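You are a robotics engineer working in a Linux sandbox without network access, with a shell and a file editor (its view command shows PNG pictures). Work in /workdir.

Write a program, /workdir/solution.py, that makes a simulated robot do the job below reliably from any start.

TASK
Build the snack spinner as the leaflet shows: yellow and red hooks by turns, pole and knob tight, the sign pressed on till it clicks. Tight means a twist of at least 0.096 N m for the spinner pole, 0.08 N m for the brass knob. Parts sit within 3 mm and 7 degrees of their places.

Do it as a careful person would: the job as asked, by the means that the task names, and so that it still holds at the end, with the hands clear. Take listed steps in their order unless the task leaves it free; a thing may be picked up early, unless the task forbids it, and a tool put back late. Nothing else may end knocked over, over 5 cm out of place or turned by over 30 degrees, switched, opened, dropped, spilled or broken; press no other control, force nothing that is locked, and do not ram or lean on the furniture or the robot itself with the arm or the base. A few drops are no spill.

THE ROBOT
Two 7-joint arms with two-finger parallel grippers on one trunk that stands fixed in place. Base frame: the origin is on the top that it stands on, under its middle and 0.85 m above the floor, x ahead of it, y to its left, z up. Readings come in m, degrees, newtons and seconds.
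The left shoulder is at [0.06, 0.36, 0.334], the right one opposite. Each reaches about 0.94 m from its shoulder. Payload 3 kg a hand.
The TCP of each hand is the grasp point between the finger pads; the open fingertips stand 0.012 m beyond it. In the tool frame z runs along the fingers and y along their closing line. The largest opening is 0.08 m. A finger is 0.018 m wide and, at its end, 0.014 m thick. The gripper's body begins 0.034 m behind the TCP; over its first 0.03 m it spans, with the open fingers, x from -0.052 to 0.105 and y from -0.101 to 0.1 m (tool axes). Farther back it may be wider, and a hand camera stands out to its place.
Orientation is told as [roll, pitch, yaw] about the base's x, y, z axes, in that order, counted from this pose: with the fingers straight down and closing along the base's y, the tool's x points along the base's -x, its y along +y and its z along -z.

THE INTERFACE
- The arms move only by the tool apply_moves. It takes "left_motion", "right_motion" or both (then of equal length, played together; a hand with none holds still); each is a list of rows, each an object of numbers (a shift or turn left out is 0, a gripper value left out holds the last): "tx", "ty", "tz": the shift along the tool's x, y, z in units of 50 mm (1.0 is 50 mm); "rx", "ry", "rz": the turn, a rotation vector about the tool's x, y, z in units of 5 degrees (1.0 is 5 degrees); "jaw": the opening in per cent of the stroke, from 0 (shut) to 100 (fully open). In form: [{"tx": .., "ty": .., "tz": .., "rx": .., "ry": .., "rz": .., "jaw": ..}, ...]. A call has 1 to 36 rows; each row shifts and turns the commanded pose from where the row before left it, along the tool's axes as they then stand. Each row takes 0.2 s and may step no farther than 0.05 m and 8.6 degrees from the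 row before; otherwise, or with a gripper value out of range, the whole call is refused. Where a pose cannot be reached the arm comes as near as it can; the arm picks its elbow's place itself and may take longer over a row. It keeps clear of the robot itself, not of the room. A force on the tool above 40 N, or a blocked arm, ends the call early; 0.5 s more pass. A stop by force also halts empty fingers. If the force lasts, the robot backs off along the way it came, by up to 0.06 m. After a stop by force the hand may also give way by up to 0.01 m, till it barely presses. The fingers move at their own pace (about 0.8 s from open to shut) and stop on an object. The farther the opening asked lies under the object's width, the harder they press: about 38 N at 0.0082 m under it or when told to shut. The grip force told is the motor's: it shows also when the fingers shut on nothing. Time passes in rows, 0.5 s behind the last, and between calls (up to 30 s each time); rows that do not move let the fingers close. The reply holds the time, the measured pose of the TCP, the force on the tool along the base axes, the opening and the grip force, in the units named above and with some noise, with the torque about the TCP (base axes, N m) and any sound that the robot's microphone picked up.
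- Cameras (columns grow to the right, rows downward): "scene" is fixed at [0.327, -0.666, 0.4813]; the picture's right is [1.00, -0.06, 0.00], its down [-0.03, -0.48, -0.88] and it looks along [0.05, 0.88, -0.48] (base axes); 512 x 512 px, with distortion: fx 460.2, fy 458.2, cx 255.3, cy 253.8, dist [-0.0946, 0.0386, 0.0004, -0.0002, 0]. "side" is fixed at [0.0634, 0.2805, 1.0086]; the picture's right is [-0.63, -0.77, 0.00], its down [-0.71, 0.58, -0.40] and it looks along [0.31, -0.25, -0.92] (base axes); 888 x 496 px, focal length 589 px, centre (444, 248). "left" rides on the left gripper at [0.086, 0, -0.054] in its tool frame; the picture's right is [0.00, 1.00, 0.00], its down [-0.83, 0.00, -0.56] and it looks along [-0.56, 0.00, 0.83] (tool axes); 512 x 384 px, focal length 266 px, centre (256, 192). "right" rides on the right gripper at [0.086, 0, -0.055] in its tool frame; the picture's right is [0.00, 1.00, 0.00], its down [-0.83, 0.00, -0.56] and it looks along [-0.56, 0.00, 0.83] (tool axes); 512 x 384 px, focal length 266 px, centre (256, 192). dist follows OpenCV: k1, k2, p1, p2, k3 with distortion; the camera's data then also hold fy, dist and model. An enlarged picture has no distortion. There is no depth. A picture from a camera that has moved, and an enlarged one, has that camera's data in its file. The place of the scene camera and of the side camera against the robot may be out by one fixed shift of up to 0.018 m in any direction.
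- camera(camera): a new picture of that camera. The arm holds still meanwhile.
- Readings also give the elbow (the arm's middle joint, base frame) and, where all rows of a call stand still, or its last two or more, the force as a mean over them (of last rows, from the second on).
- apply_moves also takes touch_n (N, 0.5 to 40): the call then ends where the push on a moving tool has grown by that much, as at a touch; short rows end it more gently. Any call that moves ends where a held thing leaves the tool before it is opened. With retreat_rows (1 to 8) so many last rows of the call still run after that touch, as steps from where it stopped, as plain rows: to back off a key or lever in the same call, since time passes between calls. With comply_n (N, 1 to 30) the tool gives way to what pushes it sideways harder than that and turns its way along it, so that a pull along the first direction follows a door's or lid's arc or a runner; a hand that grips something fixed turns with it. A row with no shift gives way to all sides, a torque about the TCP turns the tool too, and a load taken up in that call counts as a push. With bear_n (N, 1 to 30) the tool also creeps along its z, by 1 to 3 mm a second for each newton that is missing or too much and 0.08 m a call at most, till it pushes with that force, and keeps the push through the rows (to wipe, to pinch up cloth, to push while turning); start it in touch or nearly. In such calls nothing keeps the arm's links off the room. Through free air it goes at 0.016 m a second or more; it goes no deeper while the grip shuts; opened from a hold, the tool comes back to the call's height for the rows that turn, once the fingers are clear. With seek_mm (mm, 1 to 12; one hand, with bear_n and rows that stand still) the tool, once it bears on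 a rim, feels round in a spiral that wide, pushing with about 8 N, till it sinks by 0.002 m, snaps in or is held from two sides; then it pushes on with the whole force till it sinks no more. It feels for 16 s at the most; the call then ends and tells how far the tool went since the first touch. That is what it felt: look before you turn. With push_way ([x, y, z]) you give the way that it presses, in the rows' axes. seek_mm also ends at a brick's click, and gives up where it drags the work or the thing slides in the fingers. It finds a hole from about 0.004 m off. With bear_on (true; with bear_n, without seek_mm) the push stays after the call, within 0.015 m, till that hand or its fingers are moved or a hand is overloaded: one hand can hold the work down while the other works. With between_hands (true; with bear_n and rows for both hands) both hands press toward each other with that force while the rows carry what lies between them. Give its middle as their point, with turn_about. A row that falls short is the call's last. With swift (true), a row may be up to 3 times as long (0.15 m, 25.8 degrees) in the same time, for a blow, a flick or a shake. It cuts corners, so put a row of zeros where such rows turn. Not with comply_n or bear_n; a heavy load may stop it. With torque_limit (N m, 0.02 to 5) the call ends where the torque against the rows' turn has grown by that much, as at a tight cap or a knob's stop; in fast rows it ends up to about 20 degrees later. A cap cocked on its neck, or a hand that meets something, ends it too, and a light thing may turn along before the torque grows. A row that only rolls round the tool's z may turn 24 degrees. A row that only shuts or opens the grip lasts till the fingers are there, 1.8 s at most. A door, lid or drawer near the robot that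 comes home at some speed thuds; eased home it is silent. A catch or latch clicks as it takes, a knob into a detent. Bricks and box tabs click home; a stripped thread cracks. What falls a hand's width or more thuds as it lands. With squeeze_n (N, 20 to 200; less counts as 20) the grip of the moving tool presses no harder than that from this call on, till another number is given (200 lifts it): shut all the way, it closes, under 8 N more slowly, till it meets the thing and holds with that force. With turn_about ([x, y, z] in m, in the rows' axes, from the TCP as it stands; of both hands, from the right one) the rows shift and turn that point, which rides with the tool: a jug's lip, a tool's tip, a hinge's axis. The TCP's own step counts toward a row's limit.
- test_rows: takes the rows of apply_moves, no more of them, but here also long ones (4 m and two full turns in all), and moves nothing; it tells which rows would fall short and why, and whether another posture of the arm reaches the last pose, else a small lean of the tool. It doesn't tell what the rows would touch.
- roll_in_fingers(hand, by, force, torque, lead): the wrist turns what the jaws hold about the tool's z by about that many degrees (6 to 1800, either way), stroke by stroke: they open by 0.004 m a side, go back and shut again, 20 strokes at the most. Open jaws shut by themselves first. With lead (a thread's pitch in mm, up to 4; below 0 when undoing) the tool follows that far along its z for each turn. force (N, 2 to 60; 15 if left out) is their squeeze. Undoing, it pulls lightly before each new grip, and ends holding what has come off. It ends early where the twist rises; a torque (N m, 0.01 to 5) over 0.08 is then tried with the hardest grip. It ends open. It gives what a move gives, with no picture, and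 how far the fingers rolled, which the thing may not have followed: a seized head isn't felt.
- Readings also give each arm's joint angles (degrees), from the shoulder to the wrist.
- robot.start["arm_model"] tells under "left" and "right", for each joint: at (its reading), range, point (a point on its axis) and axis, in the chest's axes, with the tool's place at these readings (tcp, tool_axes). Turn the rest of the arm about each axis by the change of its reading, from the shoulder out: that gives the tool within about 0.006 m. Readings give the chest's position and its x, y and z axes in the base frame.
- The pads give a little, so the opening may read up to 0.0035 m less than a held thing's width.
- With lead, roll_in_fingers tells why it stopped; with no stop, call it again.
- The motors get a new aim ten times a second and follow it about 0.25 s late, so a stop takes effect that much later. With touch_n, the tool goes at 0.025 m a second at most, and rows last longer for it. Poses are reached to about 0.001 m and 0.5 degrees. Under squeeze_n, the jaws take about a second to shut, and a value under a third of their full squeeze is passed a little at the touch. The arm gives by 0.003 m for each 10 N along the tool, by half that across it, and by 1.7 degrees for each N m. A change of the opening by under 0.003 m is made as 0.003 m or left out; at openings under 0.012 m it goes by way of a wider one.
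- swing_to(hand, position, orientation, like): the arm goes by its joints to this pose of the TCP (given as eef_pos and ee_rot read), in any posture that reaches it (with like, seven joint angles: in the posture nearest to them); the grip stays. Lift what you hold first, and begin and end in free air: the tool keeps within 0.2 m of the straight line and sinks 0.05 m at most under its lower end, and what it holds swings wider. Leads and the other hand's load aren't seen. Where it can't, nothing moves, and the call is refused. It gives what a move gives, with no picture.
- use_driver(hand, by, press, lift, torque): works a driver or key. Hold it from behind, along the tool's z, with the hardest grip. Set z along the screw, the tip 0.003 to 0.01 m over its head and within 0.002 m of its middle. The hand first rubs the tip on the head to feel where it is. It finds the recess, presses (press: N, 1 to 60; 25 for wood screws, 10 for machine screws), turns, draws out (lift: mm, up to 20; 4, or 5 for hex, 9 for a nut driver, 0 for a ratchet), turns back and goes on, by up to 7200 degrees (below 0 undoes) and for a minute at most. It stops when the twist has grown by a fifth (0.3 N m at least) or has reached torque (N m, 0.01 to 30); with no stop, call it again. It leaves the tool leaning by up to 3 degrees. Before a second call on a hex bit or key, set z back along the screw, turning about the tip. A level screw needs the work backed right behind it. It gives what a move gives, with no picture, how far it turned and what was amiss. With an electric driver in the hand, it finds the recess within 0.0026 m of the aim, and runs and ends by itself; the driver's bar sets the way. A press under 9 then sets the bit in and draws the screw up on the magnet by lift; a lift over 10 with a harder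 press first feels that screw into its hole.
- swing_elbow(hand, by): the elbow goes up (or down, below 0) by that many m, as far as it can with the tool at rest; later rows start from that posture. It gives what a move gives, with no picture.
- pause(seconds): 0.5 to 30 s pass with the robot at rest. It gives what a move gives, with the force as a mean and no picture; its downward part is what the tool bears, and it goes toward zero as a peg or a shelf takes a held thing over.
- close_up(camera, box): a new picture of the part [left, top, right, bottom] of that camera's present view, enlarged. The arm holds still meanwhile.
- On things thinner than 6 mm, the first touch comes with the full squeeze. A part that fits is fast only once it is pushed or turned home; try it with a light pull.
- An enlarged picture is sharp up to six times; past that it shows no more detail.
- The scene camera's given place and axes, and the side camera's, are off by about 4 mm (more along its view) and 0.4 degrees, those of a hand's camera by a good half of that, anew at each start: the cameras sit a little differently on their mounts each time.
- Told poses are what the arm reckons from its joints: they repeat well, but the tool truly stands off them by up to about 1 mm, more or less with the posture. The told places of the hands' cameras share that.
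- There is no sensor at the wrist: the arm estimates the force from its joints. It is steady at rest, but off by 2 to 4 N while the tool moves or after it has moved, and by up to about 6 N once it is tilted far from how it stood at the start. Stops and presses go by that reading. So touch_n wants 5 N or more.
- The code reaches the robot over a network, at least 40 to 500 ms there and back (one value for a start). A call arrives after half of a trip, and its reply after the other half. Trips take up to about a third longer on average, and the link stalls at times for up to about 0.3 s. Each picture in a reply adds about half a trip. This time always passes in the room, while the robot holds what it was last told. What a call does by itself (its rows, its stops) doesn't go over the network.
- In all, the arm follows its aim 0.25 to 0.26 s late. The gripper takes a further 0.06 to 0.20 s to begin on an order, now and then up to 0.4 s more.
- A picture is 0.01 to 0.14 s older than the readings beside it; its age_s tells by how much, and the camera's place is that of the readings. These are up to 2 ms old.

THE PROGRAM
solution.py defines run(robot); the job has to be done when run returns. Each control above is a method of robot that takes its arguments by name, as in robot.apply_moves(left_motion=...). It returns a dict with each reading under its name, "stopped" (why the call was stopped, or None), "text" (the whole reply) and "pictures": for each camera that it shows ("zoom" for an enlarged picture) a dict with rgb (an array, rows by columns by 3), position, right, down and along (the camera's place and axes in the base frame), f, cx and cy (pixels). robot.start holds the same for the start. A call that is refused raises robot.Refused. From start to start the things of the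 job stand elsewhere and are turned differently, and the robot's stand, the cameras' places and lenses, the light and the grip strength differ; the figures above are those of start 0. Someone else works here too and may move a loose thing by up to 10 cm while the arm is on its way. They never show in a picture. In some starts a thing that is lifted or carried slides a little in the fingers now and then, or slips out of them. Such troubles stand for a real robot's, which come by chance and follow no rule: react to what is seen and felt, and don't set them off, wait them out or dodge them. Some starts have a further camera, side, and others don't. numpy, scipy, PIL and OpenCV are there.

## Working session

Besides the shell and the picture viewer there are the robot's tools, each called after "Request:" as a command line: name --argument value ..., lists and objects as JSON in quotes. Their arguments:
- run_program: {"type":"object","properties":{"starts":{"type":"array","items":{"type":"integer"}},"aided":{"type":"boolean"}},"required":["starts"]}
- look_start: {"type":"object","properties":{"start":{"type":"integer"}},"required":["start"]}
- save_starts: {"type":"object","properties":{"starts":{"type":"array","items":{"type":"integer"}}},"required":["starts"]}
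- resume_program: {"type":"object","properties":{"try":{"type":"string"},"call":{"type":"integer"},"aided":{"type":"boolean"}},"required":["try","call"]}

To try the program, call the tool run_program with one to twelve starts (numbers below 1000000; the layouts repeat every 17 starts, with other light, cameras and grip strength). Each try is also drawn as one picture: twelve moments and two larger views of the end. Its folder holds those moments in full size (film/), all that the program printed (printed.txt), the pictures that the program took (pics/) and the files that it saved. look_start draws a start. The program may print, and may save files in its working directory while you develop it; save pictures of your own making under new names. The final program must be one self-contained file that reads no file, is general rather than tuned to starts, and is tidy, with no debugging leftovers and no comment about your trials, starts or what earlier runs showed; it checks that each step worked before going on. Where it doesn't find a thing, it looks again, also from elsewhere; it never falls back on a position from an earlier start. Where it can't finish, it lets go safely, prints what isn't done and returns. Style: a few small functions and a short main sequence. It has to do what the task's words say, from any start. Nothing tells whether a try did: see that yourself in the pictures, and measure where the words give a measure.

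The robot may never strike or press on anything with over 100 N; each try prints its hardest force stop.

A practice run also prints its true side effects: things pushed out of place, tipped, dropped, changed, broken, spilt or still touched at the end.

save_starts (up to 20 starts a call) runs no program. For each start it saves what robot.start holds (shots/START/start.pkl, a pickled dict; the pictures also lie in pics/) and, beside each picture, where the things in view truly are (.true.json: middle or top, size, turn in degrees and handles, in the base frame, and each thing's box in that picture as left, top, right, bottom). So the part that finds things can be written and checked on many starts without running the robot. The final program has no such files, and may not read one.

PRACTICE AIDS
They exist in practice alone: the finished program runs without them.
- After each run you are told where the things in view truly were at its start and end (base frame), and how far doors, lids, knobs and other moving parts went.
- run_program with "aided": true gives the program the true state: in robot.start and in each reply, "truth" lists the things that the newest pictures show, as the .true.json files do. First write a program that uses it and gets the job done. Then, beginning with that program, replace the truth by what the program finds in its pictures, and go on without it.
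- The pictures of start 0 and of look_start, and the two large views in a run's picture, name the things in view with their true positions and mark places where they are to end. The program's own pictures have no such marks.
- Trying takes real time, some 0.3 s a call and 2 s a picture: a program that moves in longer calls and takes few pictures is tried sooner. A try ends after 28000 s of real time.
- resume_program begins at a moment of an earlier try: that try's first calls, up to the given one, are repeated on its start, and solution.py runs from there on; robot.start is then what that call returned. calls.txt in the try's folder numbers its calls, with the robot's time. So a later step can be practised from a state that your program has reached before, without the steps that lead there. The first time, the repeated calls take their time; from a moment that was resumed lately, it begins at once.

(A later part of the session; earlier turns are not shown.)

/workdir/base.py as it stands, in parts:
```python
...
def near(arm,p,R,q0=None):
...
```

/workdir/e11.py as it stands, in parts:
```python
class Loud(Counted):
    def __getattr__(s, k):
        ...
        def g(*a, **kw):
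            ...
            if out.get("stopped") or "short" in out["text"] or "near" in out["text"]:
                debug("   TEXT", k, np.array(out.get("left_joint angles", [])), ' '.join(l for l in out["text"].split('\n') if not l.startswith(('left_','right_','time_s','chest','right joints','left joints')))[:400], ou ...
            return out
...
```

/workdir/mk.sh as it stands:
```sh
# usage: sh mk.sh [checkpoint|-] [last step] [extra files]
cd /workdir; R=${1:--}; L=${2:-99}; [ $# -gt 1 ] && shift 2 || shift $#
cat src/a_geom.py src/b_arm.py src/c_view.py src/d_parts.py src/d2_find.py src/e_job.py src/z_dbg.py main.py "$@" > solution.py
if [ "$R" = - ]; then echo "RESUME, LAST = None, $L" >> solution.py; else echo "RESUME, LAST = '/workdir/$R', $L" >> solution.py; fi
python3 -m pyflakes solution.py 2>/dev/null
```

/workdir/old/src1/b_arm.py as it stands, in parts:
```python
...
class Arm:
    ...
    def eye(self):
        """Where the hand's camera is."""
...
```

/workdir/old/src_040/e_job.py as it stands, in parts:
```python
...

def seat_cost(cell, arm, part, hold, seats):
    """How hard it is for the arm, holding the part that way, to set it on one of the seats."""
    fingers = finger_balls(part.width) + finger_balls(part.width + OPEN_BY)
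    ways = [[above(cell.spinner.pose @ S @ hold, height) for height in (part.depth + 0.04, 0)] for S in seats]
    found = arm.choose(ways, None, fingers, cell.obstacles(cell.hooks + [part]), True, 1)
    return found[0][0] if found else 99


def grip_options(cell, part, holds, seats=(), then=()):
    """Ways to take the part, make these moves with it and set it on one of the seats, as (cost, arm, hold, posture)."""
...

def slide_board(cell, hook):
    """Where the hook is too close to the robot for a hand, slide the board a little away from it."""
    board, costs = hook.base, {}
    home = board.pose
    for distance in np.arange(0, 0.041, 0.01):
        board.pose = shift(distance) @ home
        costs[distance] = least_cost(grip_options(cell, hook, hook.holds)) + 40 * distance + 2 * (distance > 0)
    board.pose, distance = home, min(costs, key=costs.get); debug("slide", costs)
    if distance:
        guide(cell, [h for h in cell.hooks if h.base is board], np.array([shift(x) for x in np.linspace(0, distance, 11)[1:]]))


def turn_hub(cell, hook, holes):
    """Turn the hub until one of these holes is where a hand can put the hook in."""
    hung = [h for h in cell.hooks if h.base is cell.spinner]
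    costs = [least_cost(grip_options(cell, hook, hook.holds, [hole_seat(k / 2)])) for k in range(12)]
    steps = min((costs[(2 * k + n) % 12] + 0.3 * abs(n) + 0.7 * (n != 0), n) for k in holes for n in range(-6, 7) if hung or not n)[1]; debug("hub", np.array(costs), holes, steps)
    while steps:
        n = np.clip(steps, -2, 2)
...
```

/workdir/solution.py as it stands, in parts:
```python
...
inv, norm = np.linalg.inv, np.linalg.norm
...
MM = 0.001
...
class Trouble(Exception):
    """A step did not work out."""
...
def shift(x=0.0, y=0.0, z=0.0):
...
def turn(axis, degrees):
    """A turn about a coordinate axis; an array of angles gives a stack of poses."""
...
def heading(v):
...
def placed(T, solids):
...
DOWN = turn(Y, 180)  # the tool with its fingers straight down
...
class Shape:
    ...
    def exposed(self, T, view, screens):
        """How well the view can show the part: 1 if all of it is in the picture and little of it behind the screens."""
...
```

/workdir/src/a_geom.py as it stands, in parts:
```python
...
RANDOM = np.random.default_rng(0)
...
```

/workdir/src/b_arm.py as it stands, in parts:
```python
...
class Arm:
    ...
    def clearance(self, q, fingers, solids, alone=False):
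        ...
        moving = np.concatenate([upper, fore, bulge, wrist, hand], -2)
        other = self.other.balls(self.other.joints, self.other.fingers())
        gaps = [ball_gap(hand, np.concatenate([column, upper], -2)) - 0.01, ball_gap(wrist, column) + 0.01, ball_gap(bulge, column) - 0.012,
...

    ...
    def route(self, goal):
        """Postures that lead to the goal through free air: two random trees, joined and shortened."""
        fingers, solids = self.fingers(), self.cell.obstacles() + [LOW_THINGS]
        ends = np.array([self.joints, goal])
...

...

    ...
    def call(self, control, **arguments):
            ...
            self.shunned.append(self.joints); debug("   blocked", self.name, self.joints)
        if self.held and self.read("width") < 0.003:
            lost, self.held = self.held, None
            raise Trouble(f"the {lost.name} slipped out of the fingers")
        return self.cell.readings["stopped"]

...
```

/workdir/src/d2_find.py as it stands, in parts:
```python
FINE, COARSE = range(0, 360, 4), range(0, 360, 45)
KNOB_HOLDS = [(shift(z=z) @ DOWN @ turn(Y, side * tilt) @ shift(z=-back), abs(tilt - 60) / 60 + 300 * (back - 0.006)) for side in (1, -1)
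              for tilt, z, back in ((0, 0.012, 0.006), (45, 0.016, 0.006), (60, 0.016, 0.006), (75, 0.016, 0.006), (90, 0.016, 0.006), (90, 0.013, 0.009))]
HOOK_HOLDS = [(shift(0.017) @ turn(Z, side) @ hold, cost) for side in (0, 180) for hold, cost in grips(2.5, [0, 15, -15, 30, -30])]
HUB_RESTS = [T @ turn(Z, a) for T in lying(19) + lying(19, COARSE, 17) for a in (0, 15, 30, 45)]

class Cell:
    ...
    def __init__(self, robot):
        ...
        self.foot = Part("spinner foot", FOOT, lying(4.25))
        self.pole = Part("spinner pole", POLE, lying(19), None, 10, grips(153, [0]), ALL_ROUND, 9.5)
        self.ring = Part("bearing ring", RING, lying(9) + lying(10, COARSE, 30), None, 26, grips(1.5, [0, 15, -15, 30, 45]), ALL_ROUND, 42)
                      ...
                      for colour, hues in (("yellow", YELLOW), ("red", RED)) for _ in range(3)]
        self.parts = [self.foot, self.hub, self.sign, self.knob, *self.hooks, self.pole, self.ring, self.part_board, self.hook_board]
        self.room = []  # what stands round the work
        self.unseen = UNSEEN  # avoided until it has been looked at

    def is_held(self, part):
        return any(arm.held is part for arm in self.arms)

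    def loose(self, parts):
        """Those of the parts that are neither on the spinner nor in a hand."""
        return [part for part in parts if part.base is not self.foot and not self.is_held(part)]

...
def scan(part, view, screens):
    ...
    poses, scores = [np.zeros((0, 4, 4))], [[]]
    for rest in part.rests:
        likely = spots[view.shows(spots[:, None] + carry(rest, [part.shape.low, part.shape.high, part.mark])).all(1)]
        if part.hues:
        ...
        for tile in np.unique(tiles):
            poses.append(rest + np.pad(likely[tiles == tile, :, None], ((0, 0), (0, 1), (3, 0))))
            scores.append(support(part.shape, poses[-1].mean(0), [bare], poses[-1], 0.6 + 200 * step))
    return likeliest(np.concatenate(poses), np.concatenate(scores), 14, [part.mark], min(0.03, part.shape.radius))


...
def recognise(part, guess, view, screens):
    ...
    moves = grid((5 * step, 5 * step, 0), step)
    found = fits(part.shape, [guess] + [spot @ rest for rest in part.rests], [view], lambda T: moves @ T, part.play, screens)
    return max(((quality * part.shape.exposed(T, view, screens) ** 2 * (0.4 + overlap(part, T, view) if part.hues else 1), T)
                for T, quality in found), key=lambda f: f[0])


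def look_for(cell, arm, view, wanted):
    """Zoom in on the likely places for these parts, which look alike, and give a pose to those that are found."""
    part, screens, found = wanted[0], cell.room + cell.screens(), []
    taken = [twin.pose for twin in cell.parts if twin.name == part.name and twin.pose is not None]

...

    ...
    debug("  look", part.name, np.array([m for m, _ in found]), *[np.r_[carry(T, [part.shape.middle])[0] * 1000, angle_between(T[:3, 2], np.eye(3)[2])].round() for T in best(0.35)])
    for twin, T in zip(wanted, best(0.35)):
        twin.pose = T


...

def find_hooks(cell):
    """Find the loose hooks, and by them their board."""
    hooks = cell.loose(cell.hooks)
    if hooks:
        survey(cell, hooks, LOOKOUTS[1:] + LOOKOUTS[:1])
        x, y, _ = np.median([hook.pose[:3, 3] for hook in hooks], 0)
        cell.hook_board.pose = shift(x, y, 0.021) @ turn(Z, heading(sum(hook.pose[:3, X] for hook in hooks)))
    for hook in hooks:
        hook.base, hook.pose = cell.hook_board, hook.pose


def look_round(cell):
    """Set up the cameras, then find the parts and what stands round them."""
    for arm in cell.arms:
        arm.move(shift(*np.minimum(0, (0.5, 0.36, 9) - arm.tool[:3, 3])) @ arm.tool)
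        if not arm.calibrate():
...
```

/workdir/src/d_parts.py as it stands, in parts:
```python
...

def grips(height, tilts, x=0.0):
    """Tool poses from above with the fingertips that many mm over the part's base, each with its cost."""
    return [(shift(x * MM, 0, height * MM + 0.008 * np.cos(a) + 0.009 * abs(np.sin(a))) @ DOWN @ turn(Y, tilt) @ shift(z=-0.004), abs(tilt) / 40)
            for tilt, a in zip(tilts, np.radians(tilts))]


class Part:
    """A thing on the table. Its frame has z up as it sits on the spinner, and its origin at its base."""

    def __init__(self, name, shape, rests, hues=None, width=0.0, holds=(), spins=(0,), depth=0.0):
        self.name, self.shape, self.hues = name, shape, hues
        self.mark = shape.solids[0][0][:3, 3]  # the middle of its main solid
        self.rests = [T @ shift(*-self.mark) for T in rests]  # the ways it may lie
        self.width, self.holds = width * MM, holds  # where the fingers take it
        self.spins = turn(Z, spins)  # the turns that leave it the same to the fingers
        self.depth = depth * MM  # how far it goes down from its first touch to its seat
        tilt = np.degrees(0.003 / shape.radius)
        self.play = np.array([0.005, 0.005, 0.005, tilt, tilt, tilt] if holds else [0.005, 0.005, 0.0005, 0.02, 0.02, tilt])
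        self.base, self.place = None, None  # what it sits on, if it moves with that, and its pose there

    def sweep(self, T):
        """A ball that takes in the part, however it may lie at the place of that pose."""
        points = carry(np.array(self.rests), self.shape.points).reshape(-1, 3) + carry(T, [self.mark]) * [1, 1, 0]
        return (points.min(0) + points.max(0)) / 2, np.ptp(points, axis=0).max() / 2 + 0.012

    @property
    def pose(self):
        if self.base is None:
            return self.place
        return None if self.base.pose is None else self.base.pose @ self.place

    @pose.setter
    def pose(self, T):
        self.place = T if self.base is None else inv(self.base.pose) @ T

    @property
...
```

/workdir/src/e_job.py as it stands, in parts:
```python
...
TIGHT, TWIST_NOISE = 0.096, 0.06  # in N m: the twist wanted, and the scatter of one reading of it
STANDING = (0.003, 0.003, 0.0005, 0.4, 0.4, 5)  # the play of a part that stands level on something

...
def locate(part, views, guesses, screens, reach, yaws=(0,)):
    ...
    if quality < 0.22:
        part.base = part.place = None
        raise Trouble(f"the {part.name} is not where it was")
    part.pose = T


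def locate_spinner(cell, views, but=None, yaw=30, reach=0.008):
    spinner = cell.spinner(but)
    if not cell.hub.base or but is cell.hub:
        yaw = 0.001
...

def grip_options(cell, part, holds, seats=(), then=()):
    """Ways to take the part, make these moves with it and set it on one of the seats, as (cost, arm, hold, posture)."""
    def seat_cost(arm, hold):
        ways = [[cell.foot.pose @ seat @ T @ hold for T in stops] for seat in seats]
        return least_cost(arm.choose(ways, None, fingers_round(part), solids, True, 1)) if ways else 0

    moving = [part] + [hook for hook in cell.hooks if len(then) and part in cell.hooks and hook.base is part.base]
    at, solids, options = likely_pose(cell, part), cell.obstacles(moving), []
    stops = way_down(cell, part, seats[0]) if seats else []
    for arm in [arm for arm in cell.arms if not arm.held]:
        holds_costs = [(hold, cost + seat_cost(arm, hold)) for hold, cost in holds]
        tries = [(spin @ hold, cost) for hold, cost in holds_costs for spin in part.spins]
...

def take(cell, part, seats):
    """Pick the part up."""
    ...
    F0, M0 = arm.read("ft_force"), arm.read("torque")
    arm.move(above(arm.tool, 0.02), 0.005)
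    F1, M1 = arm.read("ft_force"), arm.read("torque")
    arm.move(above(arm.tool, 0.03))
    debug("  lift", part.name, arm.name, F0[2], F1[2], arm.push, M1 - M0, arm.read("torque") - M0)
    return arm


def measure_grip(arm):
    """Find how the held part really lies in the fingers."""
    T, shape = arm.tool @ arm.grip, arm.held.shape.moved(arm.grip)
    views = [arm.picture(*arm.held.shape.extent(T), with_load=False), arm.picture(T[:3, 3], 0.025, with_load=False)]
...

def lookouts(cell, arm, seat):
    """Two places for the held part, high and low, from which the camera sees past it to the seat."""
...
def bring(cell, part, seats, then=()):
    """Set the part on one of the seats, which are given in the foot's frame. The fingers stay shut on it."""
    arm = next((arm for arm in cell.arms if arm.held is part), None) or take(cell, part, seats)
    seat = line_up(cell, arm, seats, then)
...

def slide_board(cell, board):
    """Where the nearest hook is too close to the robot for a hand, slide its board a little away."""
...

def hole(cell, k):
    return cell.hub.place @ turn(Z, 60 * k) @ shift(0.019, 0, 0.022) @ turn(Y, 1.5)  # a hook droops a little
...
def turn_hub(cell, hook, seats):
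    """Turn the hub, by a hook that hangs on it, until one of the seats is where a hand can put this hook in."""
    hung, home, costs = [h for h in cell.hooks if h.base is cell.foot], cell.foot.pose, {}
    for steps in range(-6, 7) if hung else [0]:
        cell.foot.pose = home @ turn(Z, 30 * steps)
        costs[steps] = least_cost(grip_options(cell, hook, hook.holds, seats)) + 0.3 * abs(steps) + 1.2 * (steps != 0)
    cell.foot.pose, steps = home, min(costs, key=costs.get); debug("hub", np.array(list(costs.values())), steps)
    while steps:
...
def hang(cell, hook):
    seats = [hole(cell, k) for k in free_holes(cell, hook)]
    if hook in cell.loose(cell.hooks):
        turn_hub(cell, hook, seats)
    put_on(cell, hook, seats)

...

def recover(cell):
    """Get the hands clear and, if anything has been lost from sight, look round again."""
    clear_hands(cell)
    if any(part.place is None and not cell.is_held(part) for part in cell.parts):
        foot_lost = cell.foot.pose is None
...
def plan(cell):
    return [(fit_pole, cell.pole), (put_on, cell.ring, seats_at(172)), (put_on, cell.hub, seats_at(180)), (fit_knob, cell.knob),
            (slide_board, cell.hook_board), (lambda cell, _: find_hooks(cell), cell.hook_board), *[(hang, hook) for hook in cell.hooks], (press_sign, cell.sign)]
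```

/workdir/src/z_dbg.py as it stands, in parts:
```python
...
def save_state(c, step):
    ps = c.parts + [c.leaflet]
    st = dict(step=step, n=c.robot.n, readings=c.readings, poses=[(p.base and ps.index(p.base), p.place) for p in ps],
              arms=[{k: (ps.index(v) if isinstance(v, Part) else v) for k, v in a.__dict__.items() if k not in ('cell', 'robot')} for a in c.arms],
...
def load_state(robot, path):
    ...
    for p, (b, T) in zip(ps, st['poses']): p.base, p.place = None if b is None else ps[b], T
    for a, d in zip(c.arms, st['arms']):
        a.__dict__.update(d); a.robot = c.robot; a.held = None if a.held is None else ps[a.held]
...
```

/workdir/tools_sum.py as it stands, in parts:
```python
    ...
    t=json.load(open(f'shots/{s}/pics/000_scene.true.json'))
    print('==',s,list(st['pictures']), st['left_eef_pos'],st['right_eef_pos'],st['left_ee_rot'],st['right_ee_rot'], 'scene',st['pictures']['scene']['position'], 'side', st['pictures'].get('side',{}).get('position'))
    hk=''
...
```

View /workdir/runs/063_start75/film.png

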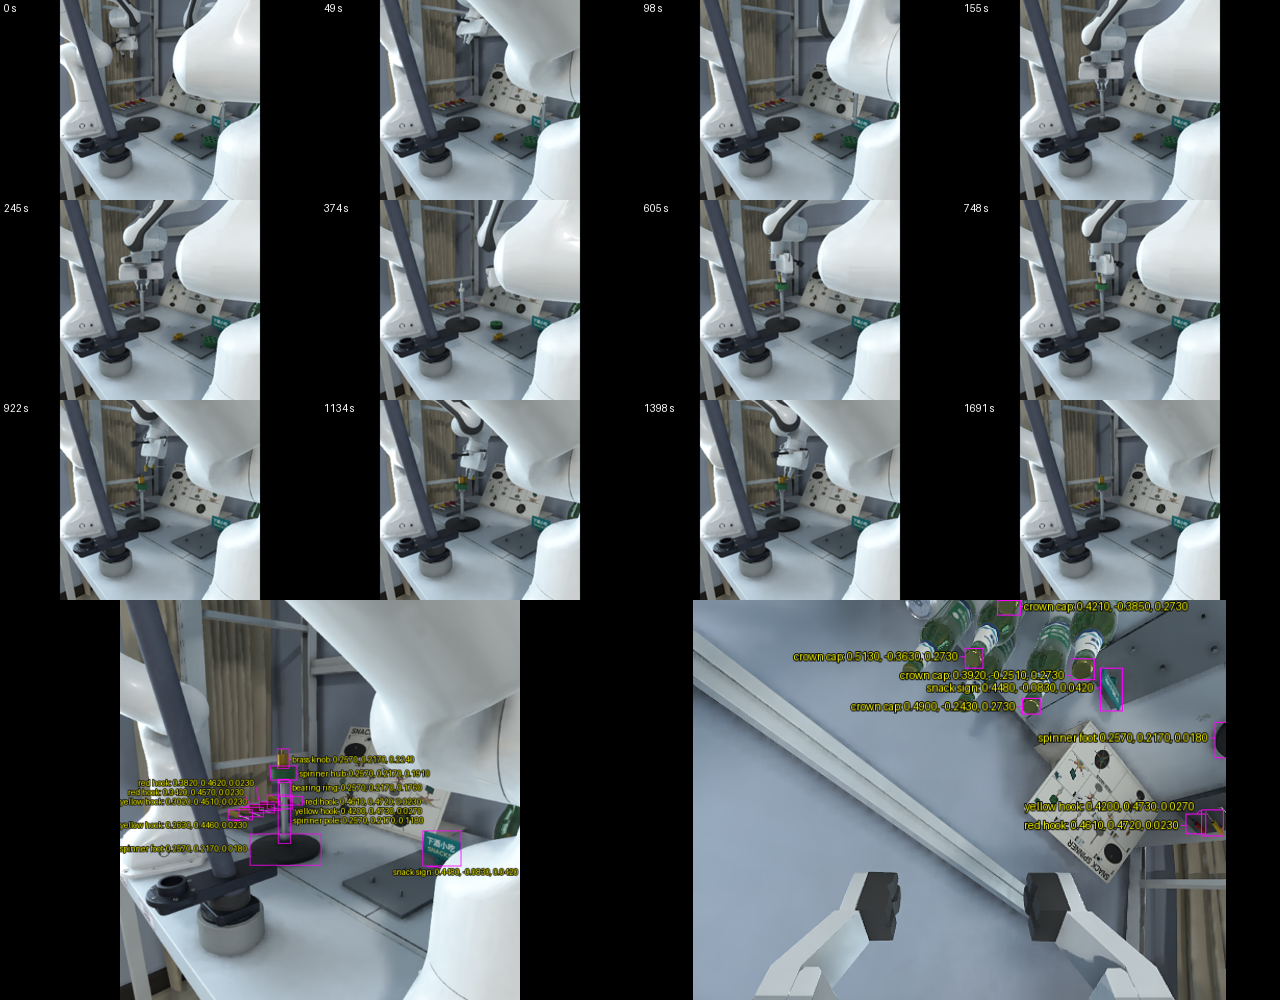

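```bash
cd /workdir && grep -h "^  lift" runs/06[0-3]*/log.txt | awk '{print}' | cut -c1-110 | sort | head -90
```

```text
  lift bearing ring left -0.3 -2.8 -1.0 [-0.15  0.05  0.08] [-0.14  0.12  0.24]
  lift bearing ring left -0.3 0.4 -0.8 [ 0.01 -0.01  0.11] [ 0.   -0.27  0.13]
  lift bearing ring left 1.0 0.0 -0.3 [-0.09  0.1   0.01] [-0.08 -0.05 -0.23]
  lift bearing ring right 1.0 0.7 -1.3 [ 0.1   0.06 -0.17] [ 0.22 -0.1  -0.23]
  lift bearing ring right 1.1 -0.9 -2.1 [ 0.04  0.11 -0.3 ] [-0.15 -0.17 -0.01]
  lift bearing ring right 2.1 -1.2 0.8 [-0.02  0.12 -0.22] [-0.07  0.21 -0.2 ]
  lift brass knob left -0.4 -1.7 -1.9 [-0.02  0.18  0.  ] [0.15 0.17 0.06]
  lift brass knob left 0.2 -1.2 -1.6 [-0.04 -0.16 -0.07] [-0.25 -0.11 -0.15]
  lift brass knob left 0.2 -1.7 -1.4 [0.27 0.21 0.03] [0.38 0.24 0.08]
  lift brass knob right -0.7 -1.8 -1.4 [-0.23  0.27 -0.21] [-0.22 -0.14 -0.11]
  lift brass knob right 0.5 -1.1 -1.8 [-0.09 -0.1  -0.35] [-0.03 -0.11 -0.24]
  lift brass knob right 2.6 -2.0 -1.5 [0.04 0.03 0.04] [ 0.01 -0.16  0.14]
  lift hub left -0.6 -1.5 -0.6 [-0.06 -0.05  0.02] [-0.13 -0.04  0.12]
  lift hub right -0.7 -1.5 -1.0 [-0.22 -0.06 -0.22] [-0.18  0.08 -0.15]
  lift hub right -1.3 -0.6 -1.5 [ 0.07  0.07 -0.16] [ 0.07  0.17 -0.29]
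  lift hub right 0.5 -1.8 -1.5 [-0.09 -0.08  0.01] [-0.09 -0.18 -0.02]
  lift hub right 0.8 -0.9 -0.5 [ 0.35 -0.07 -0.38] [ 0.02 -0.02 -0.24]
  lift hub right 0.8 -1.0 0.4 [ 0.03 -0.21 -0.11] [-0.16 -0.27 -0.1 ]
  lift hub right 2.5 -0.6 -1.7 [ 0.15 -0.08 -0.11] [-0.03  0.04  0.01]
  lift red hook left -0.1 -1.4 -2.3 [ 0.06  0.29 -0.05] [-0.02 -0.02 -0.04]
  lift red hook left -0.6 -2.0 -1.6 [-0.02  0.05  0.12] [0.03 0.07 0.04]
  lift red hook left -0.7 -0.5 0.3 [ 0.   -0.24 -0.11] [ 0.01 -0.19  0.05]
  lift red hook left -0.9 -1.2 -1.9 [-0.12 -0.3  -0.07] [-0.12 -0.13  0.16]
  lift red hook left 0.1 -1.0 0.3 [-0.07 -0.25  0.  ] [-0.02  0.03 -0.18]
  lift red hook left 0.3 -1.5 -1.3 [-0.27 -0.3  -0.22] [-0.09 -0.19 -0.17]
  lift red hook left 0.9 0.3 0.0 [ 0.08 -0.07 -0.01] [ 0.08  0.03 -0.02]
  lift red hook left 1.1 0.1 -0.4 [-0.23  0.09  0.07] [-0.08  0.06  0.05]
  lift red hook left 1.2 0.1 -0.7 [-0.14 -0.07  0.04] [ 0.33 -0.17  0.2 ]
  lift red hook left 1.3 -2.5 -1.5 [-0.03 -0.16  0.14] [0.27 0.   0.06]
  lift red hook left 2.9 -1.9 -2.3 [ 0.    0.   -0.04] [ 0.17 -0.15 -0.17]
  lift red hook left 6.6 -1.6 -0.4 [-0.01  0.1  -0.02] [-0.15 -0.13  0.11]
  lift sign right -0.8 0.9 -2.1 [0.06 0.06 0.02] [ 0.01  0.05 -0.12]
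  lift sign right -1.1 -0.2 -3.1 [-0.01  0.1  -0.01] [ 0.09 -0.12  0.01]
  lift sign right 0.2 -2.2 -1.8 [-0.12  0.14 -0.11] [ 0.15 -0.03 -0.13]
  lift sign right 1.8 -1.1 -1.2 [-0.21 -0.18 -0.21] [ 0.05 -0.12  0.09]
  lift spinner pole right -0.1 -0.7 -0.9 [-0.08  0.12 -0.27] [-0.24  0.02 -0.25]
  lift spinner pole right -0.2 -1.3 -3.1 [ 0.1  -0.16 -0.07] [ 0.07 -0.28 -0.05]
  lift spinner pole right 0.8 -0.9 -1.7 [ 0.05  0.13 -0.16] [-0.19  0.17  0.07]
  lift spinner pole right 1.0 -2.1 -1.6 [ 0.16  0.03 -0.08] [ 0.01 -0.15 -0.12]
  lift spinner pole right 1.2 -1.5 -2.8 [-0.01  0.06 -0.09] [-0.07  0.06 -0.09]
  lift spinner pole right 1.8 -3.3 -3.1 [-0.15 -0.04  0.01] [-0.23  0.08 -0.08]
  lift yellow hook left -0.1 -2.1 -1.9 [ 0.18 -0.1   0.11] [ 0.3  -0.08  0.02]
  lift yellow hook left -0.2 -0.9 -1.6 [-0.08 -0.07 -0.19] [-0.22 -0.08 -0.12]
  lift yellow hook left -0.3 -0.5 -0.4 [-0.17 -0.01 -0.25] [ 0.1   0.01 -0.19]
  lift yellow hook left -0.3 -0.5 -0.9 [0.   0.2  0.02] [-0.1   0.16  0.01]
  lift yellow hook left -0.4 -1.0 -1.0 [-0.09 -0.32 -0.01] [-0.13  0.05  0.  ]
  lift yellow hook left -1.6 -1.0 -0.8 [ 0.05  0.25 -0.11] [-0.01  0.09  0.01]
  lift yellow hook left 0.0 -1.1 -2.9 [-0.03  0.3  -0.1 ] [-0.12  0.15 -0.27]
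  lift yellow hook left 0.2 -1.7 -1.2 [ 0.19 -0.09 -0.07] [ 0.12  0.08 -0.07]
  lift yellow hook left 0.3 -1.6 -1.0 [ 0.18 -0.49 -0.22] [ 0.28 -0.09 -0.11]
  lift yellow hook left 0.5 -0.7 -0.9 [ 0.28  0.21 -0.04] [ 0.    0.11 -0.02]
  lift yellow hook left 1.3 0.7 -0.3 [ 0.31 -0.15 -0.26] [ 0.25 -0.15 -0.29]
  lift yellow hook left 3.6 -0.1 0.1 [-0.35  0.   -0.11] [-0.34 -0.24 -0.09]
  lift yellow hook left 3.9 0.1 -1.0 [ 0.24  0.07 -0.04] [0.21 0.1  0.02]
  lift yellow hook right -1.8 -1.0 -2.3 [ 0.03 -0.2  -0.06] [-0.13  0.17 -0.09]
  lift yellow hook right 0.5 0.1 -1.9 [0.2  0.09 0.  ] [ 0.18  0.21 -0.15]
  lift yellow hook right 0.8 0.0 -0.7 [-0.12 -0.02 -0.24] [-0.1   0.13 -0.09]
```

```bash
cd /workdir && cp -r src old/src_064 && python3 - <<'E'
import re
def sub(f, a, b, n=1):
    s = open(f).read(); assert s.count(a) >= 1, (f, a); assert n != 1 or s.count(a) == 1, (f, a, s.count(a)); open(f, 'w').write(s.replace(a, b))
B, P, D, J = 'src/b_arm.py', 'src/d_parts.py', 'src/d2_find.py', 'src/e_job.py'

# arm
sub(B, '''        if self.held and self.read("width") < 0.003:
            lost, self.held = self.held, None
''', '''        if self.held and (self.read("width") < 0.003 or "left the tool" in str(self.cell.readings["stopped"])):
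            lost, self.held = self.held, None
            lost.base, lost.place, lost.dropped = None, None, True
''')
sub(B, "other = self.other.balls(self.other.joints, self.other.fingers())", 'other = self.other.balls(self.other.joints, finger_balls(self.other.read("width")))')
sub(B, "fingers, solids = self.fingers(), self.cell.obstacles() + [LOW_THINGS]", "fingers, solids = self.fingers(), self.cell.obstacles() + placed(self.other.tool, self.other.load) + [LOW_THINGS]")

# parts
s = open(P).read()
s = s[:s.index('class Part:')] + '''class Part:
    """A thing on the table. Its frame has z up as it sits on the spinner, and its origin at its base."""

    def __init__(self, name, shape, rests, hues=None, grasps=(), spins=(0,), depth=0.0, falls=()):
        self.name, self.shape, self.hues = name, shape, hues
        self.mark = shape.solids[0][0][:3, 3]  # the middle of its main solid
        self.rests = [T @ shift(*-self.mark) for T in rests]  # the ways it may lie
        self.falls = [T @ shift(*-self.mark) for T in falls]  # further ways, once it has been dropped
        self.grasps = grasps  # its width in mm and where the fingers take it: as a rule, and when it has fallen over
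        self.spins = turn(Z, spins)  # the turns that leave it the same to the fingers
        self.depth = depth * MM  # how far it goes down from its first touch to its seat
        tilt = np.degrees(0.003 / shape.radius)
        self.play = np.array([0.005, 0.005, 0.005, tilt, tilt, tilt] if grasps else [0.005, 0.005, 0.0005, 0.02, 0.02, tilt])
        self.base, self.place = None, None  # what it sits on, if it moves with that, and its pose there
        self.dropped, self.fallen = False, False

    @property
    def lies(self):
        return self.rests + self.falls * self.dropped

    @property
    def width(self):
        return self.grasps[self.fallen][0] * MM

    @property
    def holds(self):
        return self.grasps[self.fallen][1]

''' + s[s.index('    def sweep'):].replace('np.array(self.rests)', 'np.array(self.lies)')
open(P, 'w').write(s)

s = open(D).read()
a, b = s.index('        self.pole = Part('), s.index('        self.parts = [')
s = s[:a] + '''        self.pole = Part("spinner pole", POLE, lying(19), None, POLE_GRASPS, ALL_ROUND, 9.5, lying(18, FINE, 90))
        self.ring = Part("bearing ring", RING, lying(9) + lying(10, COARSE, 30), None, RING_GRASPS, ALL_ROUND, 42)
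        self.hub = Part("hub", HUB, HUB_RESTS, GREEN, HUB_GRASPS, ALL_ROUND, 34, lying(16, tilt=180) + lying(34, FINE[::2], 90))
        self.knob = Part("brass knob", KNOB, lying(19, FINE[::2], 90) + lying(20), YELLOW, KNOB_GRASPS, ALL_ROUND, 5)
        self.sign = Part("sign", SIGN, lying(47, range(0, 180, 6)), TEAL, SIGN_GRASPS, [0, 180], 11, lying(10, FINE, 95, X))
        self.hooks = [Part(f"{colour} hook", HOOK, lying(29, FINE), hues, HOOK_GRASPS, [0], 15, lying(12, FINE, 90, X) + lying(12, FINE, -90, X))
                      for colour, hues in (("yellow", YELLOW), ("red", RED)) for _ in range(3)]
''' + s[b:]
a, b = s.index('KNOB_HOLDS ='), s.index('HUB_RESTS =')
s = s[:a] + '''POLE_GRASPS = [(10, grips(153, [0])), (16, grips(-10, [0], shift(z=0.07) @ turn(Y, 90)))]
RING_GRASPS = [(26, grips(1.5, [0, 15, -15, 30, 45]))]
HUB_GRASPS = [(58, grips(4, [0, 15, -15, 30])), (58, grips(-16, [0, 30, -45, 45], turn(Y, 180)))]
KNOB_GRASPS = [(26, [(shift(z=z) @ DOWN @ turn(Y, side * tilt) @ shift(z=-back), abs(tilt - 60) / 60 + 300 * (back - 0.006)) for side in (1, -1)
                     for tilt, z, back in ((0, 0.012, 0.006), (45, 0.016, 0.006), (60, 0.016, 0.006), (75, 0.016, 0.006), (90, 0.016, 0.006), (90, 0.013, 0.009))])]
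SIGN_GRASPS = [(6, grips(42, [0, 15, -15])), (15, grips(-6, [0, -15], shift(z=0.003) @ turn(Z, 90) @ turn(Y, -90)))]
HOOK_GRASPS = [(7.8, [grip for side in (0, 180) for grip in grips(2.5, [0, 15, -15, 30, -30], shift(0.017) @ turn(Z, side))]),
               (7.8, [grip for side in (90, -90) for grip in grips(-2.7, [0, -15], shift(z=-0.011) @ turn(Z, side) @ turn(Y, -90))])]
''' + s[b:]
open(D, 'w').write(s)
sub(P, '''def grips(height, tilts, x=0.0):
    """Tool poses from above with the fingertips that many mm over the part's base, each with its cost."""
    return [(shift(x * MM, 0, height * MM + 0.008 * np.cos(a) + 0.009 * abs(np.sin(a))) @ DOWN''', '''def grips(height, tilts, at=np.eye(4)):
    """Tool poses from above with the fingertips that many mm over a place on the part, each with its cost."""
    return [(at @ shift(z=height * MM + 0.008 * np.cos(a) + 0.009 * abs(np.sin(a))) @ DOWN''')
sub(D, '''    def is_held(self, part):
        return any(arm.held is part for arm in self.arms)
''', '''    def holder(self, part):
        return next((arm for arm in self.arms if arm.held is part), None)
''')
sub(D, "self.is_held(part)", "self.holder(part)")
sub(D, "        self.unseen = UNSEEN  # avoided until it has been looked at\n", "        self.unseen = UNSEEN  # avoided until it has been looked at\n        self.slid = 0  # how many cm the hooks' board has been slid away from the robot\n")
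sub(D, "    for rest in part.rests:\n", "    for rest in part.lies:\n")
sub(D, '''            poses.append(rest + np.pad(likely[tiles == tile, :, None], ((0, 0), (0, 1), (3, 0))))
            scores.append(support(part.shape, poses[-1].mean(0), [bare], poses[-1], 0.6 + 200 * step))
''', '''            near = rest + np.pad(likely[tiles == tile, :, None], ((0, 0), (0, 1), (3, 0)))
            score = support(part.shape, near.mean(0), [bare], near, 0.6 + 200 * step)
            poses.append(near[np.argsort(-score)[:300]])
            scores.append(-np.sort(-score)[:300])
''')
sub(D, '''[spot @ rest for rest in part.rests], [view], lambda T: moves @ T, part.play, screens)
    return max(((quality * part.shape.exposed(T, view, screens) ** 2 * (0.4 + overlap(part, T, view) if part.hues else 1), T)
                for T, quality in found), key=lambda f: f[0])
''', '''[spot @ rest for rest in part.lies], [view], lambda T: moves @ T, part.play, screens)

    def merit(T, quality):
        plain = 0.8 if T[Z, Z] < -0.9 else 1  # upside down, a part has fewer edges to show and fits more easily
        return quality * plain * part.shape.exposed(T, view, screens) ** 2 * (0.4 + overlap(part, T, view) if part.hues else 1)

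    return max(((merit(T, quality), T) for T, quality in found), key=lambda f: f[0])
''')
sub(D, "    part, screens, found = wanted[0], cell.room + cell.screens(), []\n", "    part, screens, found = max(wanted, key=lambda twin: twin.dropped), cell.room + cell.screens(), []\n")
sub(D, '''    for twin, T in zip(wanted, best(0.35)):
        twin.pose = T
''', '''    for twin, T in zip(wanted, sorted(best(0.35), key=lambda T: (T[Z, Z] > 0.5, T[X, 3]))):
        twin.pose, twin.fallen = T, bool(twin.falls and T[Z, Z] < 0.5)
''')
a = open(D).read()
i, j = a.index('def find_hooks'), a.index('def look_round')
a = a[:i] + '''def find_hooks(cell):
    """Find the loose hooks, and by them their board."""
    hooks, board = cell.loose(cell.hooks), cell.hook_board
    if hooks:
        survey(cell, hooks, LOOKOUTS[1:] + LOOKOUTS[:1])
    racked = [hook for hook in hooks if not hook.fallen]
    if racked:
        x, y, _ = np.median([hook.pose[:3, 3] for hook in racked], 0)
        row = shift(x, y, 0.021) @ turn(Z, heading(sum(hook.pose[:3, X] for hook in racked)))
        board.pose = row if len(racked) == 6 else row @ shift(y=(inv(row) @ board.pose)[Y, 3])
    for hook in racked:
        hook.base, hook.pose = board, hook.pose


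''' + a[j:]
open(D, 'w').write(a)

# job
sub(J, '''    part.base = part.place = None
    F0, M0 = arm.read("ft_force"), arm.read("torque")
    arm.move(above(arm.tool, 0.02), 0.005)
    F1, M1 = arm.read("ft_force"), arm.read("torque")
    arm.move(above(arm.tool, 0.03))
    debug("  lift", part.name, arm.name, F0[2], F1[2], arm.push, M1 - M0, arm.read("torque") - M0)
    return arm
''', '''    arm.move(above(arm.tool, 0.02), 0.005)
    arm.rows([{}] * 4); debug("  lift", part.name, arm.name, arm.push)
    if part.base is cell.hook_board and arm.push < -BOARD_WEIGHT:
        arm.move(part.pose @ hold, 0.005)
        let_go(arm)
        raise Trouble(f"the {part.name} sticks in its board")
    part.base = part.place = None
    arm.move(above(arm.tool, 0.03))
    return arm
''')
sub(J, "STANDING = (", "BOARD_WEIGHT = 3.2  # in N: the least that the hand feels when the hooks' board comes up with a hook\nSTANDING = (")
sub(J, "def take(cell, part, seats):", "def take(cell, part, seats=()):")
sub(J, '''def grip_options(cell, part, holds, seats=(), then=()):
    """Ways to take the part, make these moves with it and set it on one of the seats, as (cost, arm, hold, posture)."""
    def seat_cost(arm, hold):
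        ways = [[cell.foot.pose @ seat @ T @ hold for T in stops] for seat in seats]
        return least_cost(arm.choose(ways, None, fingers_round(part), solids, True, 1)) if ways else 0

''', '''def seat_cost(cell, arm, part, hold, seats):
    """How hard it is for that arm to set the part, held so, on one of the seats."""
    ways = [[cell.foot.pose @ seat @ T @ hold for T in stops] for stops in [way_down(cell, part, seats[0])] for seat in seats]
    return least_cost(arm.choose(ways, None, fingers_round(part), cell.obstacles([part]), True, 1))


def grip_options(cell, part, holds, seats=(), then=()):
    """Ways to take the part, make these moves with it and set it on one of the seats, as (cost, arm, hold, posture)."""
''')
sub(J, "    stops = way_down(cell, part, seats[0]) if seats else []\n", "")
sub(J, "cost + seat_cost(arm, hold))", "cost + (seat_cost(cell, arm, part, hold, seats) if seats else 0))")
sub(J, "arm = next((arm for arm in cell.arms if arm.held is part), None) or take(cell, part, seats)", "arm = cell.holder(part) or take(cell, part, seats)")
a = open(J).read()
i, j = a.index('def slide_board'), a.index('def hole(')
a = a[:i] + '''def slide_board(cell, hook):
    """Where this hook or one of its colour is too near the robot or the leaflet for a hand, slide their board a little."""
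    board, racked = cell.hook_board, [h for h in cell.hooks if h.base is cell.hook_board]
    home, costs = board.pose, {}
    for cm in sorted(range(-2 - cell.slid, 5 - cell.slid), key=abs):
        board.pose = shift(cm / 100) @ home
        picks = [min(least_cost(grip_options(cell, h, h.holds)), 99 if h is hook else 15) for h in racked if h.name == hook.name]
        costs[cm] = max(picks) + 0.4 * abs(cm) + 2 * (cm != 0) + 5 * (cell.slid + cm > 3)
        if costs[0] < 6:
            break
    board.pose, cm = home, min(costs, key=costs.get); debug("slide", cm, {k: round(float(v), 1) for k, v in costs.items()})
    if cm:
        guide(cell, racked, np.array([shift(x) for x in np.linspace(0, cm / 100 + 0.008 * np.sign(cm), 11)[1:]]))
        cell.slid += cm
        find_hooks(cell)


''' + a[j:]
open(J, 'w').write(a)
sub(J, '''    hung, home, costs = [h for h in cell.hooks if h.base is cell.foot], cell.foot.pose, {}
''', '''    hung, home, arm, costs = [h for h in cell.hooks if h.base is cell.foot], cell.foot.pose, cell.holder(hook), {}
''')
sub(J, '''        costs[steps] = least_cost(grip_options(cell, hook, hook.holds, seats)) + 0.3 * abs(steps) + 1.2 * (steps != 0)
''', '''        cost = seat_cost(cell, arm, hook, inv(arm.grip), seats) if arm else least_cost(grip_options(cell, hook, hook.holds, seats))
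        costs[steps] = cost + 0.3 * abs(steps) + 1.2 * (steps != 0)
''')
sub(J, '''    if hook in cell.loose(cell.hooks):
        turn_hub(cell, hook, seats)
''', '''    if hook.base is cell.hook_board:
        slide_board(cell, hook)
    if hook.base is not cell.foot:
        turn_hub(cell, hook, seats)
''')
sub(J, "not cell.is_held(part)", "not cell.holder(part)")
sub(J, "            (slide_board, cell.hook_board), (lambda cell, _: find_hooks(cell), cell.hook_board), *[(hang", "            *[(hang")
sub(J, '''def lookouts(cell, arm, seat):''', '''def hand_over(cell, part):
    """Pick up a part that has fallen over, and pass it to the other hand, which takes it the right way up."""
    giver = cell.holder(part) or take(cell, part)
    taker, (width, holds), back = giver.other, part.grasps[0], shift(z=-0.05)
    measure_grip(giver)
    costs = [least_cost(taker.choose([[T @ holds[0][0] @ back, T @ holds[0][0]]], alone=True)) for T in MEETINGS]
    k = giver.go([[T @ inv(giver.grip), T @ inv(giver.grip) @ back] for T in MEETINGS], costs); debug("  meet", k, costs[k], giver.name, giver.joints)
    measure_grip(giver)
    at, solids = giver.tool @ giver.grip, cell.obstacles() + placed(giver.tool, hand_solids(part.width))
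    holds, costs = zip(*[(spin @ hold @ shift(z=-0.001), cost) for hold, cost in holds for spin in part.spins])
    taker.jaws(width * MM + OPEN_BY)
    hold = holds[taker.go([[at @ hold @ back, at @ hold] for hold in holds], costs, solids=solids)]; debug("  taker", taker.joints)
    taker.settle(at @ hold @ shift(z=-0.025))
    if taker.feel(at @ hold) > 0.003 or abs(taker.jaws(0) - width * MM) > 0.003:
        say(taker, "missed")
        taker.jaws(width * MM + OPEN_BY)
        taker.move(taker.tool @ back)
        raise Trouble(f"the {taker.name} hand does not get hold of the {part.name}")
    say(taker, "took")
    taker.held, taker.grip, taker.source = part, inv(hold), above(shift(*giver.source[:3, 3]), 0.01)
    giver.held = None
    giver.jaws(part.width + OPEN_BY)
    part.fallen = False
    giver.move(giver.tool @ back); say(giver, "gave")
    giver.park()


def lookouts(cell, arm, seat):''')
sub(J, "STANDING = (", "MEETINGS = [shift(0.4, 0, 0.42) @ turn(Z, yaw) @ turn(X, tilt) @ turn(Z, spin)  # ways to hold a part out to the other hand\n            for tilt in (0, 45, 90) for yaw in (COARSE if tilt else [0]) for spin in COARSE]\nSTANDING = (")
sub(J, '''                recover(cell)
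''', '''                recover(cell)
            if part.fallen:
                hand_over(cell, part)
''')
s = open('src/z_dbg.py').read()
s = s.replace("poses=[(p.base and ps.index(p.base), p.place) for p in ps],", "poses=[(p.base and ps.index(p.base), p.place) for p in ps], flags=[(p.dropped, p.fallen) for p in ps],")
s = s.replace("    for a, d in zip(c.arms, st['arms']):", "    for p, f in zip(ps, st.get('flags', ())): p.dropped, p.fallen = f\n    for a, d in zip(c.arms, st['arms']):")
open('src/z_dbg.py', 'w').write(s)
E
sh mk.sh && python3 -c "import ast;ast.parse(open('/workdir/solution.py').read())" && cat > q9.py <<'E'
exec(open('off.py').read())
def debug(*a): _print(*a)
c,_=load_state(None,'runs/063_start72/ck9.pkl')
for p in (c.pole,c.hub,c.sign,c.hooks[0]):
    for h,cost in p.grasps[1][1]: _print(p.name,(h[:3,3]*1000).round(1),'x',h[:3,0].round(2),'y',h[:3,1].round(2),'z',h[:3,2].round(2),'cam',((h@CAMERA)[:3,3]*1000).round())
E
python3 q9.py
```

```text
python3.13: can't open file '/workdir/q9.py': [Errno 2] No such file or directory
```

```bash
cd /workdir && sed -i '/pyflakes/d' mk.sh && echo "python3 -c \"import ast;ast.parse(open('/workdir/solution.py').read())\"" >> mk.sh && sh mk.sh; cat > q9.py <<'E'
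exec(open('off.py').read())
def debug(*a): _print(*a)
c,_=load_state(None,'runs/063_start72/ck9.pkl')
for p in (c.pole,c.hub,c.sign,c.hooks[0]):
    for h,cost in p.grasps[1][1]: _print(p.name,(h[:3,3]*1000).round(1),'x',h[:3,0].round(2),'y',h[:3,1].round(2),'z',h[:3,2].round(2),'cam',((h@CAMERA)[:3,3]*1000).round())
E
python3 q9.py
```

```text
spinner pole [ 2.  0. 70.] x [-0.  0.  1.] y [0. 1. 0.] z [-1.  0. -0.] cam [ 56.   0. 156.]
hub [0. 0. 4.] x [1. 0. 0.] y [0. 1. 0.] z [-0.  0.  1.] cam [ 86.   0. -50.]
hub [-2.   0.   1.1] x [ 0.87  0.   -0.5 ] y [0. 1. 0.] z [0.5  0.   0.87] cam [ 45.   0. -89.]
hub [2.8 0.  1.2] x [0.71 0.   0.71] y [0. 1. 0.] z [-0.71  0.    0.71] cam [102.   0.  23.]
hub [-2.8  0.   1.2] x [ 0.71  0.   -0.71] y [0. 1. 0.] z [0.71 0.   0.71] cam [ 19.   0. -98.]
sign [-0. -6.  3.] x [ 0.  0. -1.] y [-1.  0.  0.] z [0. 1. 0.] cam [ -0. -60. -83.]
sign [-0.  -7.9  2. ] x [ 0.    0.26 -0.97] y [-1.  0.  0.] z [0.   0.97 0.26] cam [ -0. -38. -95.]
yellow hook [ -0.   -9.3 -11. ] x [ 0.  0. -1.] y [-1.  0.  0.] z [0. 1. 0.] cam [ -0. -64. -97.]
yellow hook [ -0.  -11.2 -12. ] x [ 0.    0.26 -0.97] y [-1.  0.  0.] z [0.   0.97 0.26] cam [  -0.  -42. -109.]
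yellow hook [ -0.    9.3 -11. ] x [ 0. -0. -1.] y [1. 0. 0.] z [ 0. -1.  0.] cam [ -0.  64. -97.]
yellow hook [ -0.   11.2 -12. ] x [ 0.   -0.26 -0.97] y [1. 0. 0.] z [ 0.   -0.97  0.26] cam [  -0.   42. -109.]
```

```bash
cd /workdir && python3 - <<'E'
f='src/d2_find.py'; s=open(f).read()
s=s.replace("(16, grips(-10, [0], shift(z=0.07) @ turn(Y, 90)))]","(16, [grip for side in (90, -90) for grip in grips(-10, [0], shift(z=0.07) @ turn(Y, side))])]")
open(f,'w').write(s)
E
cat > q9.py <<'E'
exec(open('off.py').read())
def debug(*a): _print(*a)
def put(arm,q,w):
    T=arm.links(q)[3]; r=arm.cell.readings
    r[arm.name+'_joint angles']=q; r[arm.name+'_eef_pos']=T[:3,3]; r[arm.name+'_width']=w
    r[arm.name+'_ee_rot']=Rotation.from_matrix((T@DOWN)[:3,:3]).as_euler('xyz',degrees=True)
c,_=load_state(None,'runs/063_start72/ck9.pkl')
for part in (c.pole,c.hub,c.sign,c.hooks[5]):
  keepp=part.base,part.place; part.base=part.place=None
  for n,(h,_) in enumerate(part.grasps[1][1]):
    for giver in c.arms:
        t0=time.time()
        part.fallen=True
        taker,(width,holds),back=giver.other,part.grasps[0],shift(z=-0.05)
        put(giver,PARKED,part.width); put(taker,PARKED,width*MM+OPEN_BY)
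        giver.held,giver.grip=part,inv(h)
        costs=[least_cost(taker.choose([[T@holds[0][0]@back,T@holds[0][0]]],alone=True)) for T in MEETINGS]
        o=giver.choose([[T@inv(giver.grip),T@inv(giver.grip)@back] for T in MEETINGS],costs)
        if not o: _print(part.name,n,giver.name,'no meeting'); giver.held=None; continue
        cost,k,q=o[0]; r1=giver.route(q); put(giver,q,part.width)
        at,solids=giver.tool@giver.grip,c.obstacles()+placed(giver.tool,hand_solids(part.width))
        hs,cs=zip(*[(spin@hold@shift(z=-0.001),cost) for hold,cost in holds for spin in part.spins])
        o=taker.choose([[at@x@back,at@x] for x in hs],cs,solids=solids)
        _print(part.name,n,giver.name,k,round(cost,1),'gz',giver.tool[:3,2].round(1),len(r1 or []),[(round(float(a),1),int(i)) for a,i,_ in o[:3]],o and len(taker.route(o[0][2]) or []),round(time.time()-t0,1))
        giver.held=None
  part.base,part.place=keepp
E
python3 q9.py
```

```text
spinner pole 0 right 41 1.0 gz [ 0.7  0.5 -0.5] 2 [(0.4, 2), (0.6, 1), (0.6, 0)] 1 0.5
spinner pole 0 left 11 1.0 gz [ 0.7 -0.5 -0.5] 2 [(0.6, 2), (0.6, 0), (0.7, 1)] 1 0.4
spinner pole 1 right 45 0.9 gz [ 0.7  0.5 -0.5] 2 [(0.5, 0), (0.6, 1), (0.6, 2)] 1 0.4
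spinner pole 1 left 15 0.9 gz [ 0.7 -0.5 -0.5] 2 [(0.4, 2), (0.5, 1), (0.5, 0)] 1 0.4
hub 0 right 50 1.9 gz [-0.5  0.5  0.7] 3 [(0.5, 4), (0.5, 5), (0.6, 6)] 2 0.8
hub 0 left 66 2.4 gz [-0.5 -0.5  0.7] 3 [(0.3, 4), (0.3, 5), (0.3, 6)] 2 0.9
hub 1 right 54 1.7 gz [-0.7  0.7  0.3] 2 [(0.3, 6), (0.4, 5), (0.4, 4)] 2 0.8
hub 1 left 70 2.2 gz [-0.7 -0.7  0.3] 2 [(0.6, 6), (0.7, 5), (0.8, 4)] 2 0.9
hub 2 right 49 1.3 gz [-0.3  1.   0.1] 3 [(0.4, 4), (0.8, 5), (0.9, 7)] 2 0.7
hub 2 left 67 1.3 gz [-0.2 -1.   0.1] 3 [(0.4, 4), (0.8, 5), (0.9, 7)] 2 0.8
hub 3 right 54 1.6 gz [-0.7  0.7  0. ] 2 [(0.3, 6), (0.4, 5), (0.4, 4)] 2 0.7
hub 3 left 70 1.6 gz [-0.7 -0.7  0. ] 2 [(0.6, 6), (0.7, 5), (0.8, 4)] 2 0.8
sign 0 right 36 0.6 gz [ 0.5  0.5 -0.7] 2 [(0.7, 0), (1.1, 4), (1.7, 1)] 2 0.6
sign 0 left 61 0.9 gz [-0.5 -0.7 -0.5] 2 [(0.7, 0), (1.1, 2), (1.2, 1)] 1 0.5
sign 1 right 36 1.0 gz [ 0.6  0.6 -0.5] 2 [(0.3, 0), (0.7, 4), (1.3, 1)] 2 0.6
sign 1 left 68 0.9 gz [-0.6 -0.6 -0.5] 2 [(0.4, 0), (0.6, 1), (0.7, 2)] 2 0.6
red hook 0 right 36 0.7 gz [ 0.5  0.5 -0.7] 2 [] [] 0.7
red hook 0 left 68 0.9 gz [-0.5 -0.5 -0.7] 2 [(2.2, 3), (3.1, 9)] 3 0.7
red hook 1 right 44 1.1 gz [ 0.   0.9 -0.5] 2 [(1.2, 0), (1.2, 1), (1.4, 5)] 1 0.7
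red hook 1 left 68 1.2 gz [-0.6 -0.6 -0.5] 2 [(1.1, 0), (1.1, 1), (1.3, 5)] 2 0.7
red hook 2 right 48 0.9 gz [-0.5  0.5 -0.7] 2 [(2.2, 3), (3.2, 9)] 2 0.7
red hook 2 left 16 0.7 gz [ 0.5 -0.5 -0.7] 2 [] [] 0.6
red hook 3 right 48 1.2 gz [-0.6  0.6 -0.5] 2 [(1.1, 0), (1.1, 1), (1.3, 5)] 2 0.7
red hook 3 left 8 1.1 gz [-0.  -0.9 -0.5] 2 [(1.2, 0), (1.2, 1), (1.4, 5)] 1 0.7<sys>:0: UserWarning: Gimbal lock detected. Setting third angle to zero since it is not possible to uniquely determine all angles.
```

```bash
cd /workdir && sed -i 's/grips(-2.7, \[0, -15\]/grips(-2.7, [-15]/' src/d2_find.py && cat > e12.py <<'E'


DROP = "spinner pole,bearing ring,hub,brass knob,yellow hook,red hook,sign"
_hop, DONE_DROPS = Arm.hop, []
def hop(self, q, halvings=2):
    p = self.held
    if p and p.name in DROP and p not in DONE_DROPS:
        DONE_DROPS.append(p)
        _hop(self, self.joints + (q - self.joints) * RANDOM.uniform(0.1, 0.6))
        debug("DROP", p.name, (self.tool @ self.grip)[:3, 3] * 1000)
        self.robot.apply_moves(**{self.name + "_motion": [{"jaw": 100}, {}, {}]})
        debug("  truth", [(t["name"], t["centre"], t.get("yaw")) for t in self.robot.camera(camera="scene").get("truth", []) if p.name in t["name"]])
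        self.jaws(0)
    return _hop(self, q, halvings)
Arm.hop = hop

def run(robot):
    cell = Cell(Counted(robot))
    look_round(cell)
    for k, step in enumerate(plan(cell)):
        save_state(cell, k)
        try:
            persist(cell, *step)
        except Trouble as trouble:
            print("FAILED", trouble)
            break
    withdraw(cell)
E
sh mk.sh - 99 e12.py
```

```text
(no output)
```

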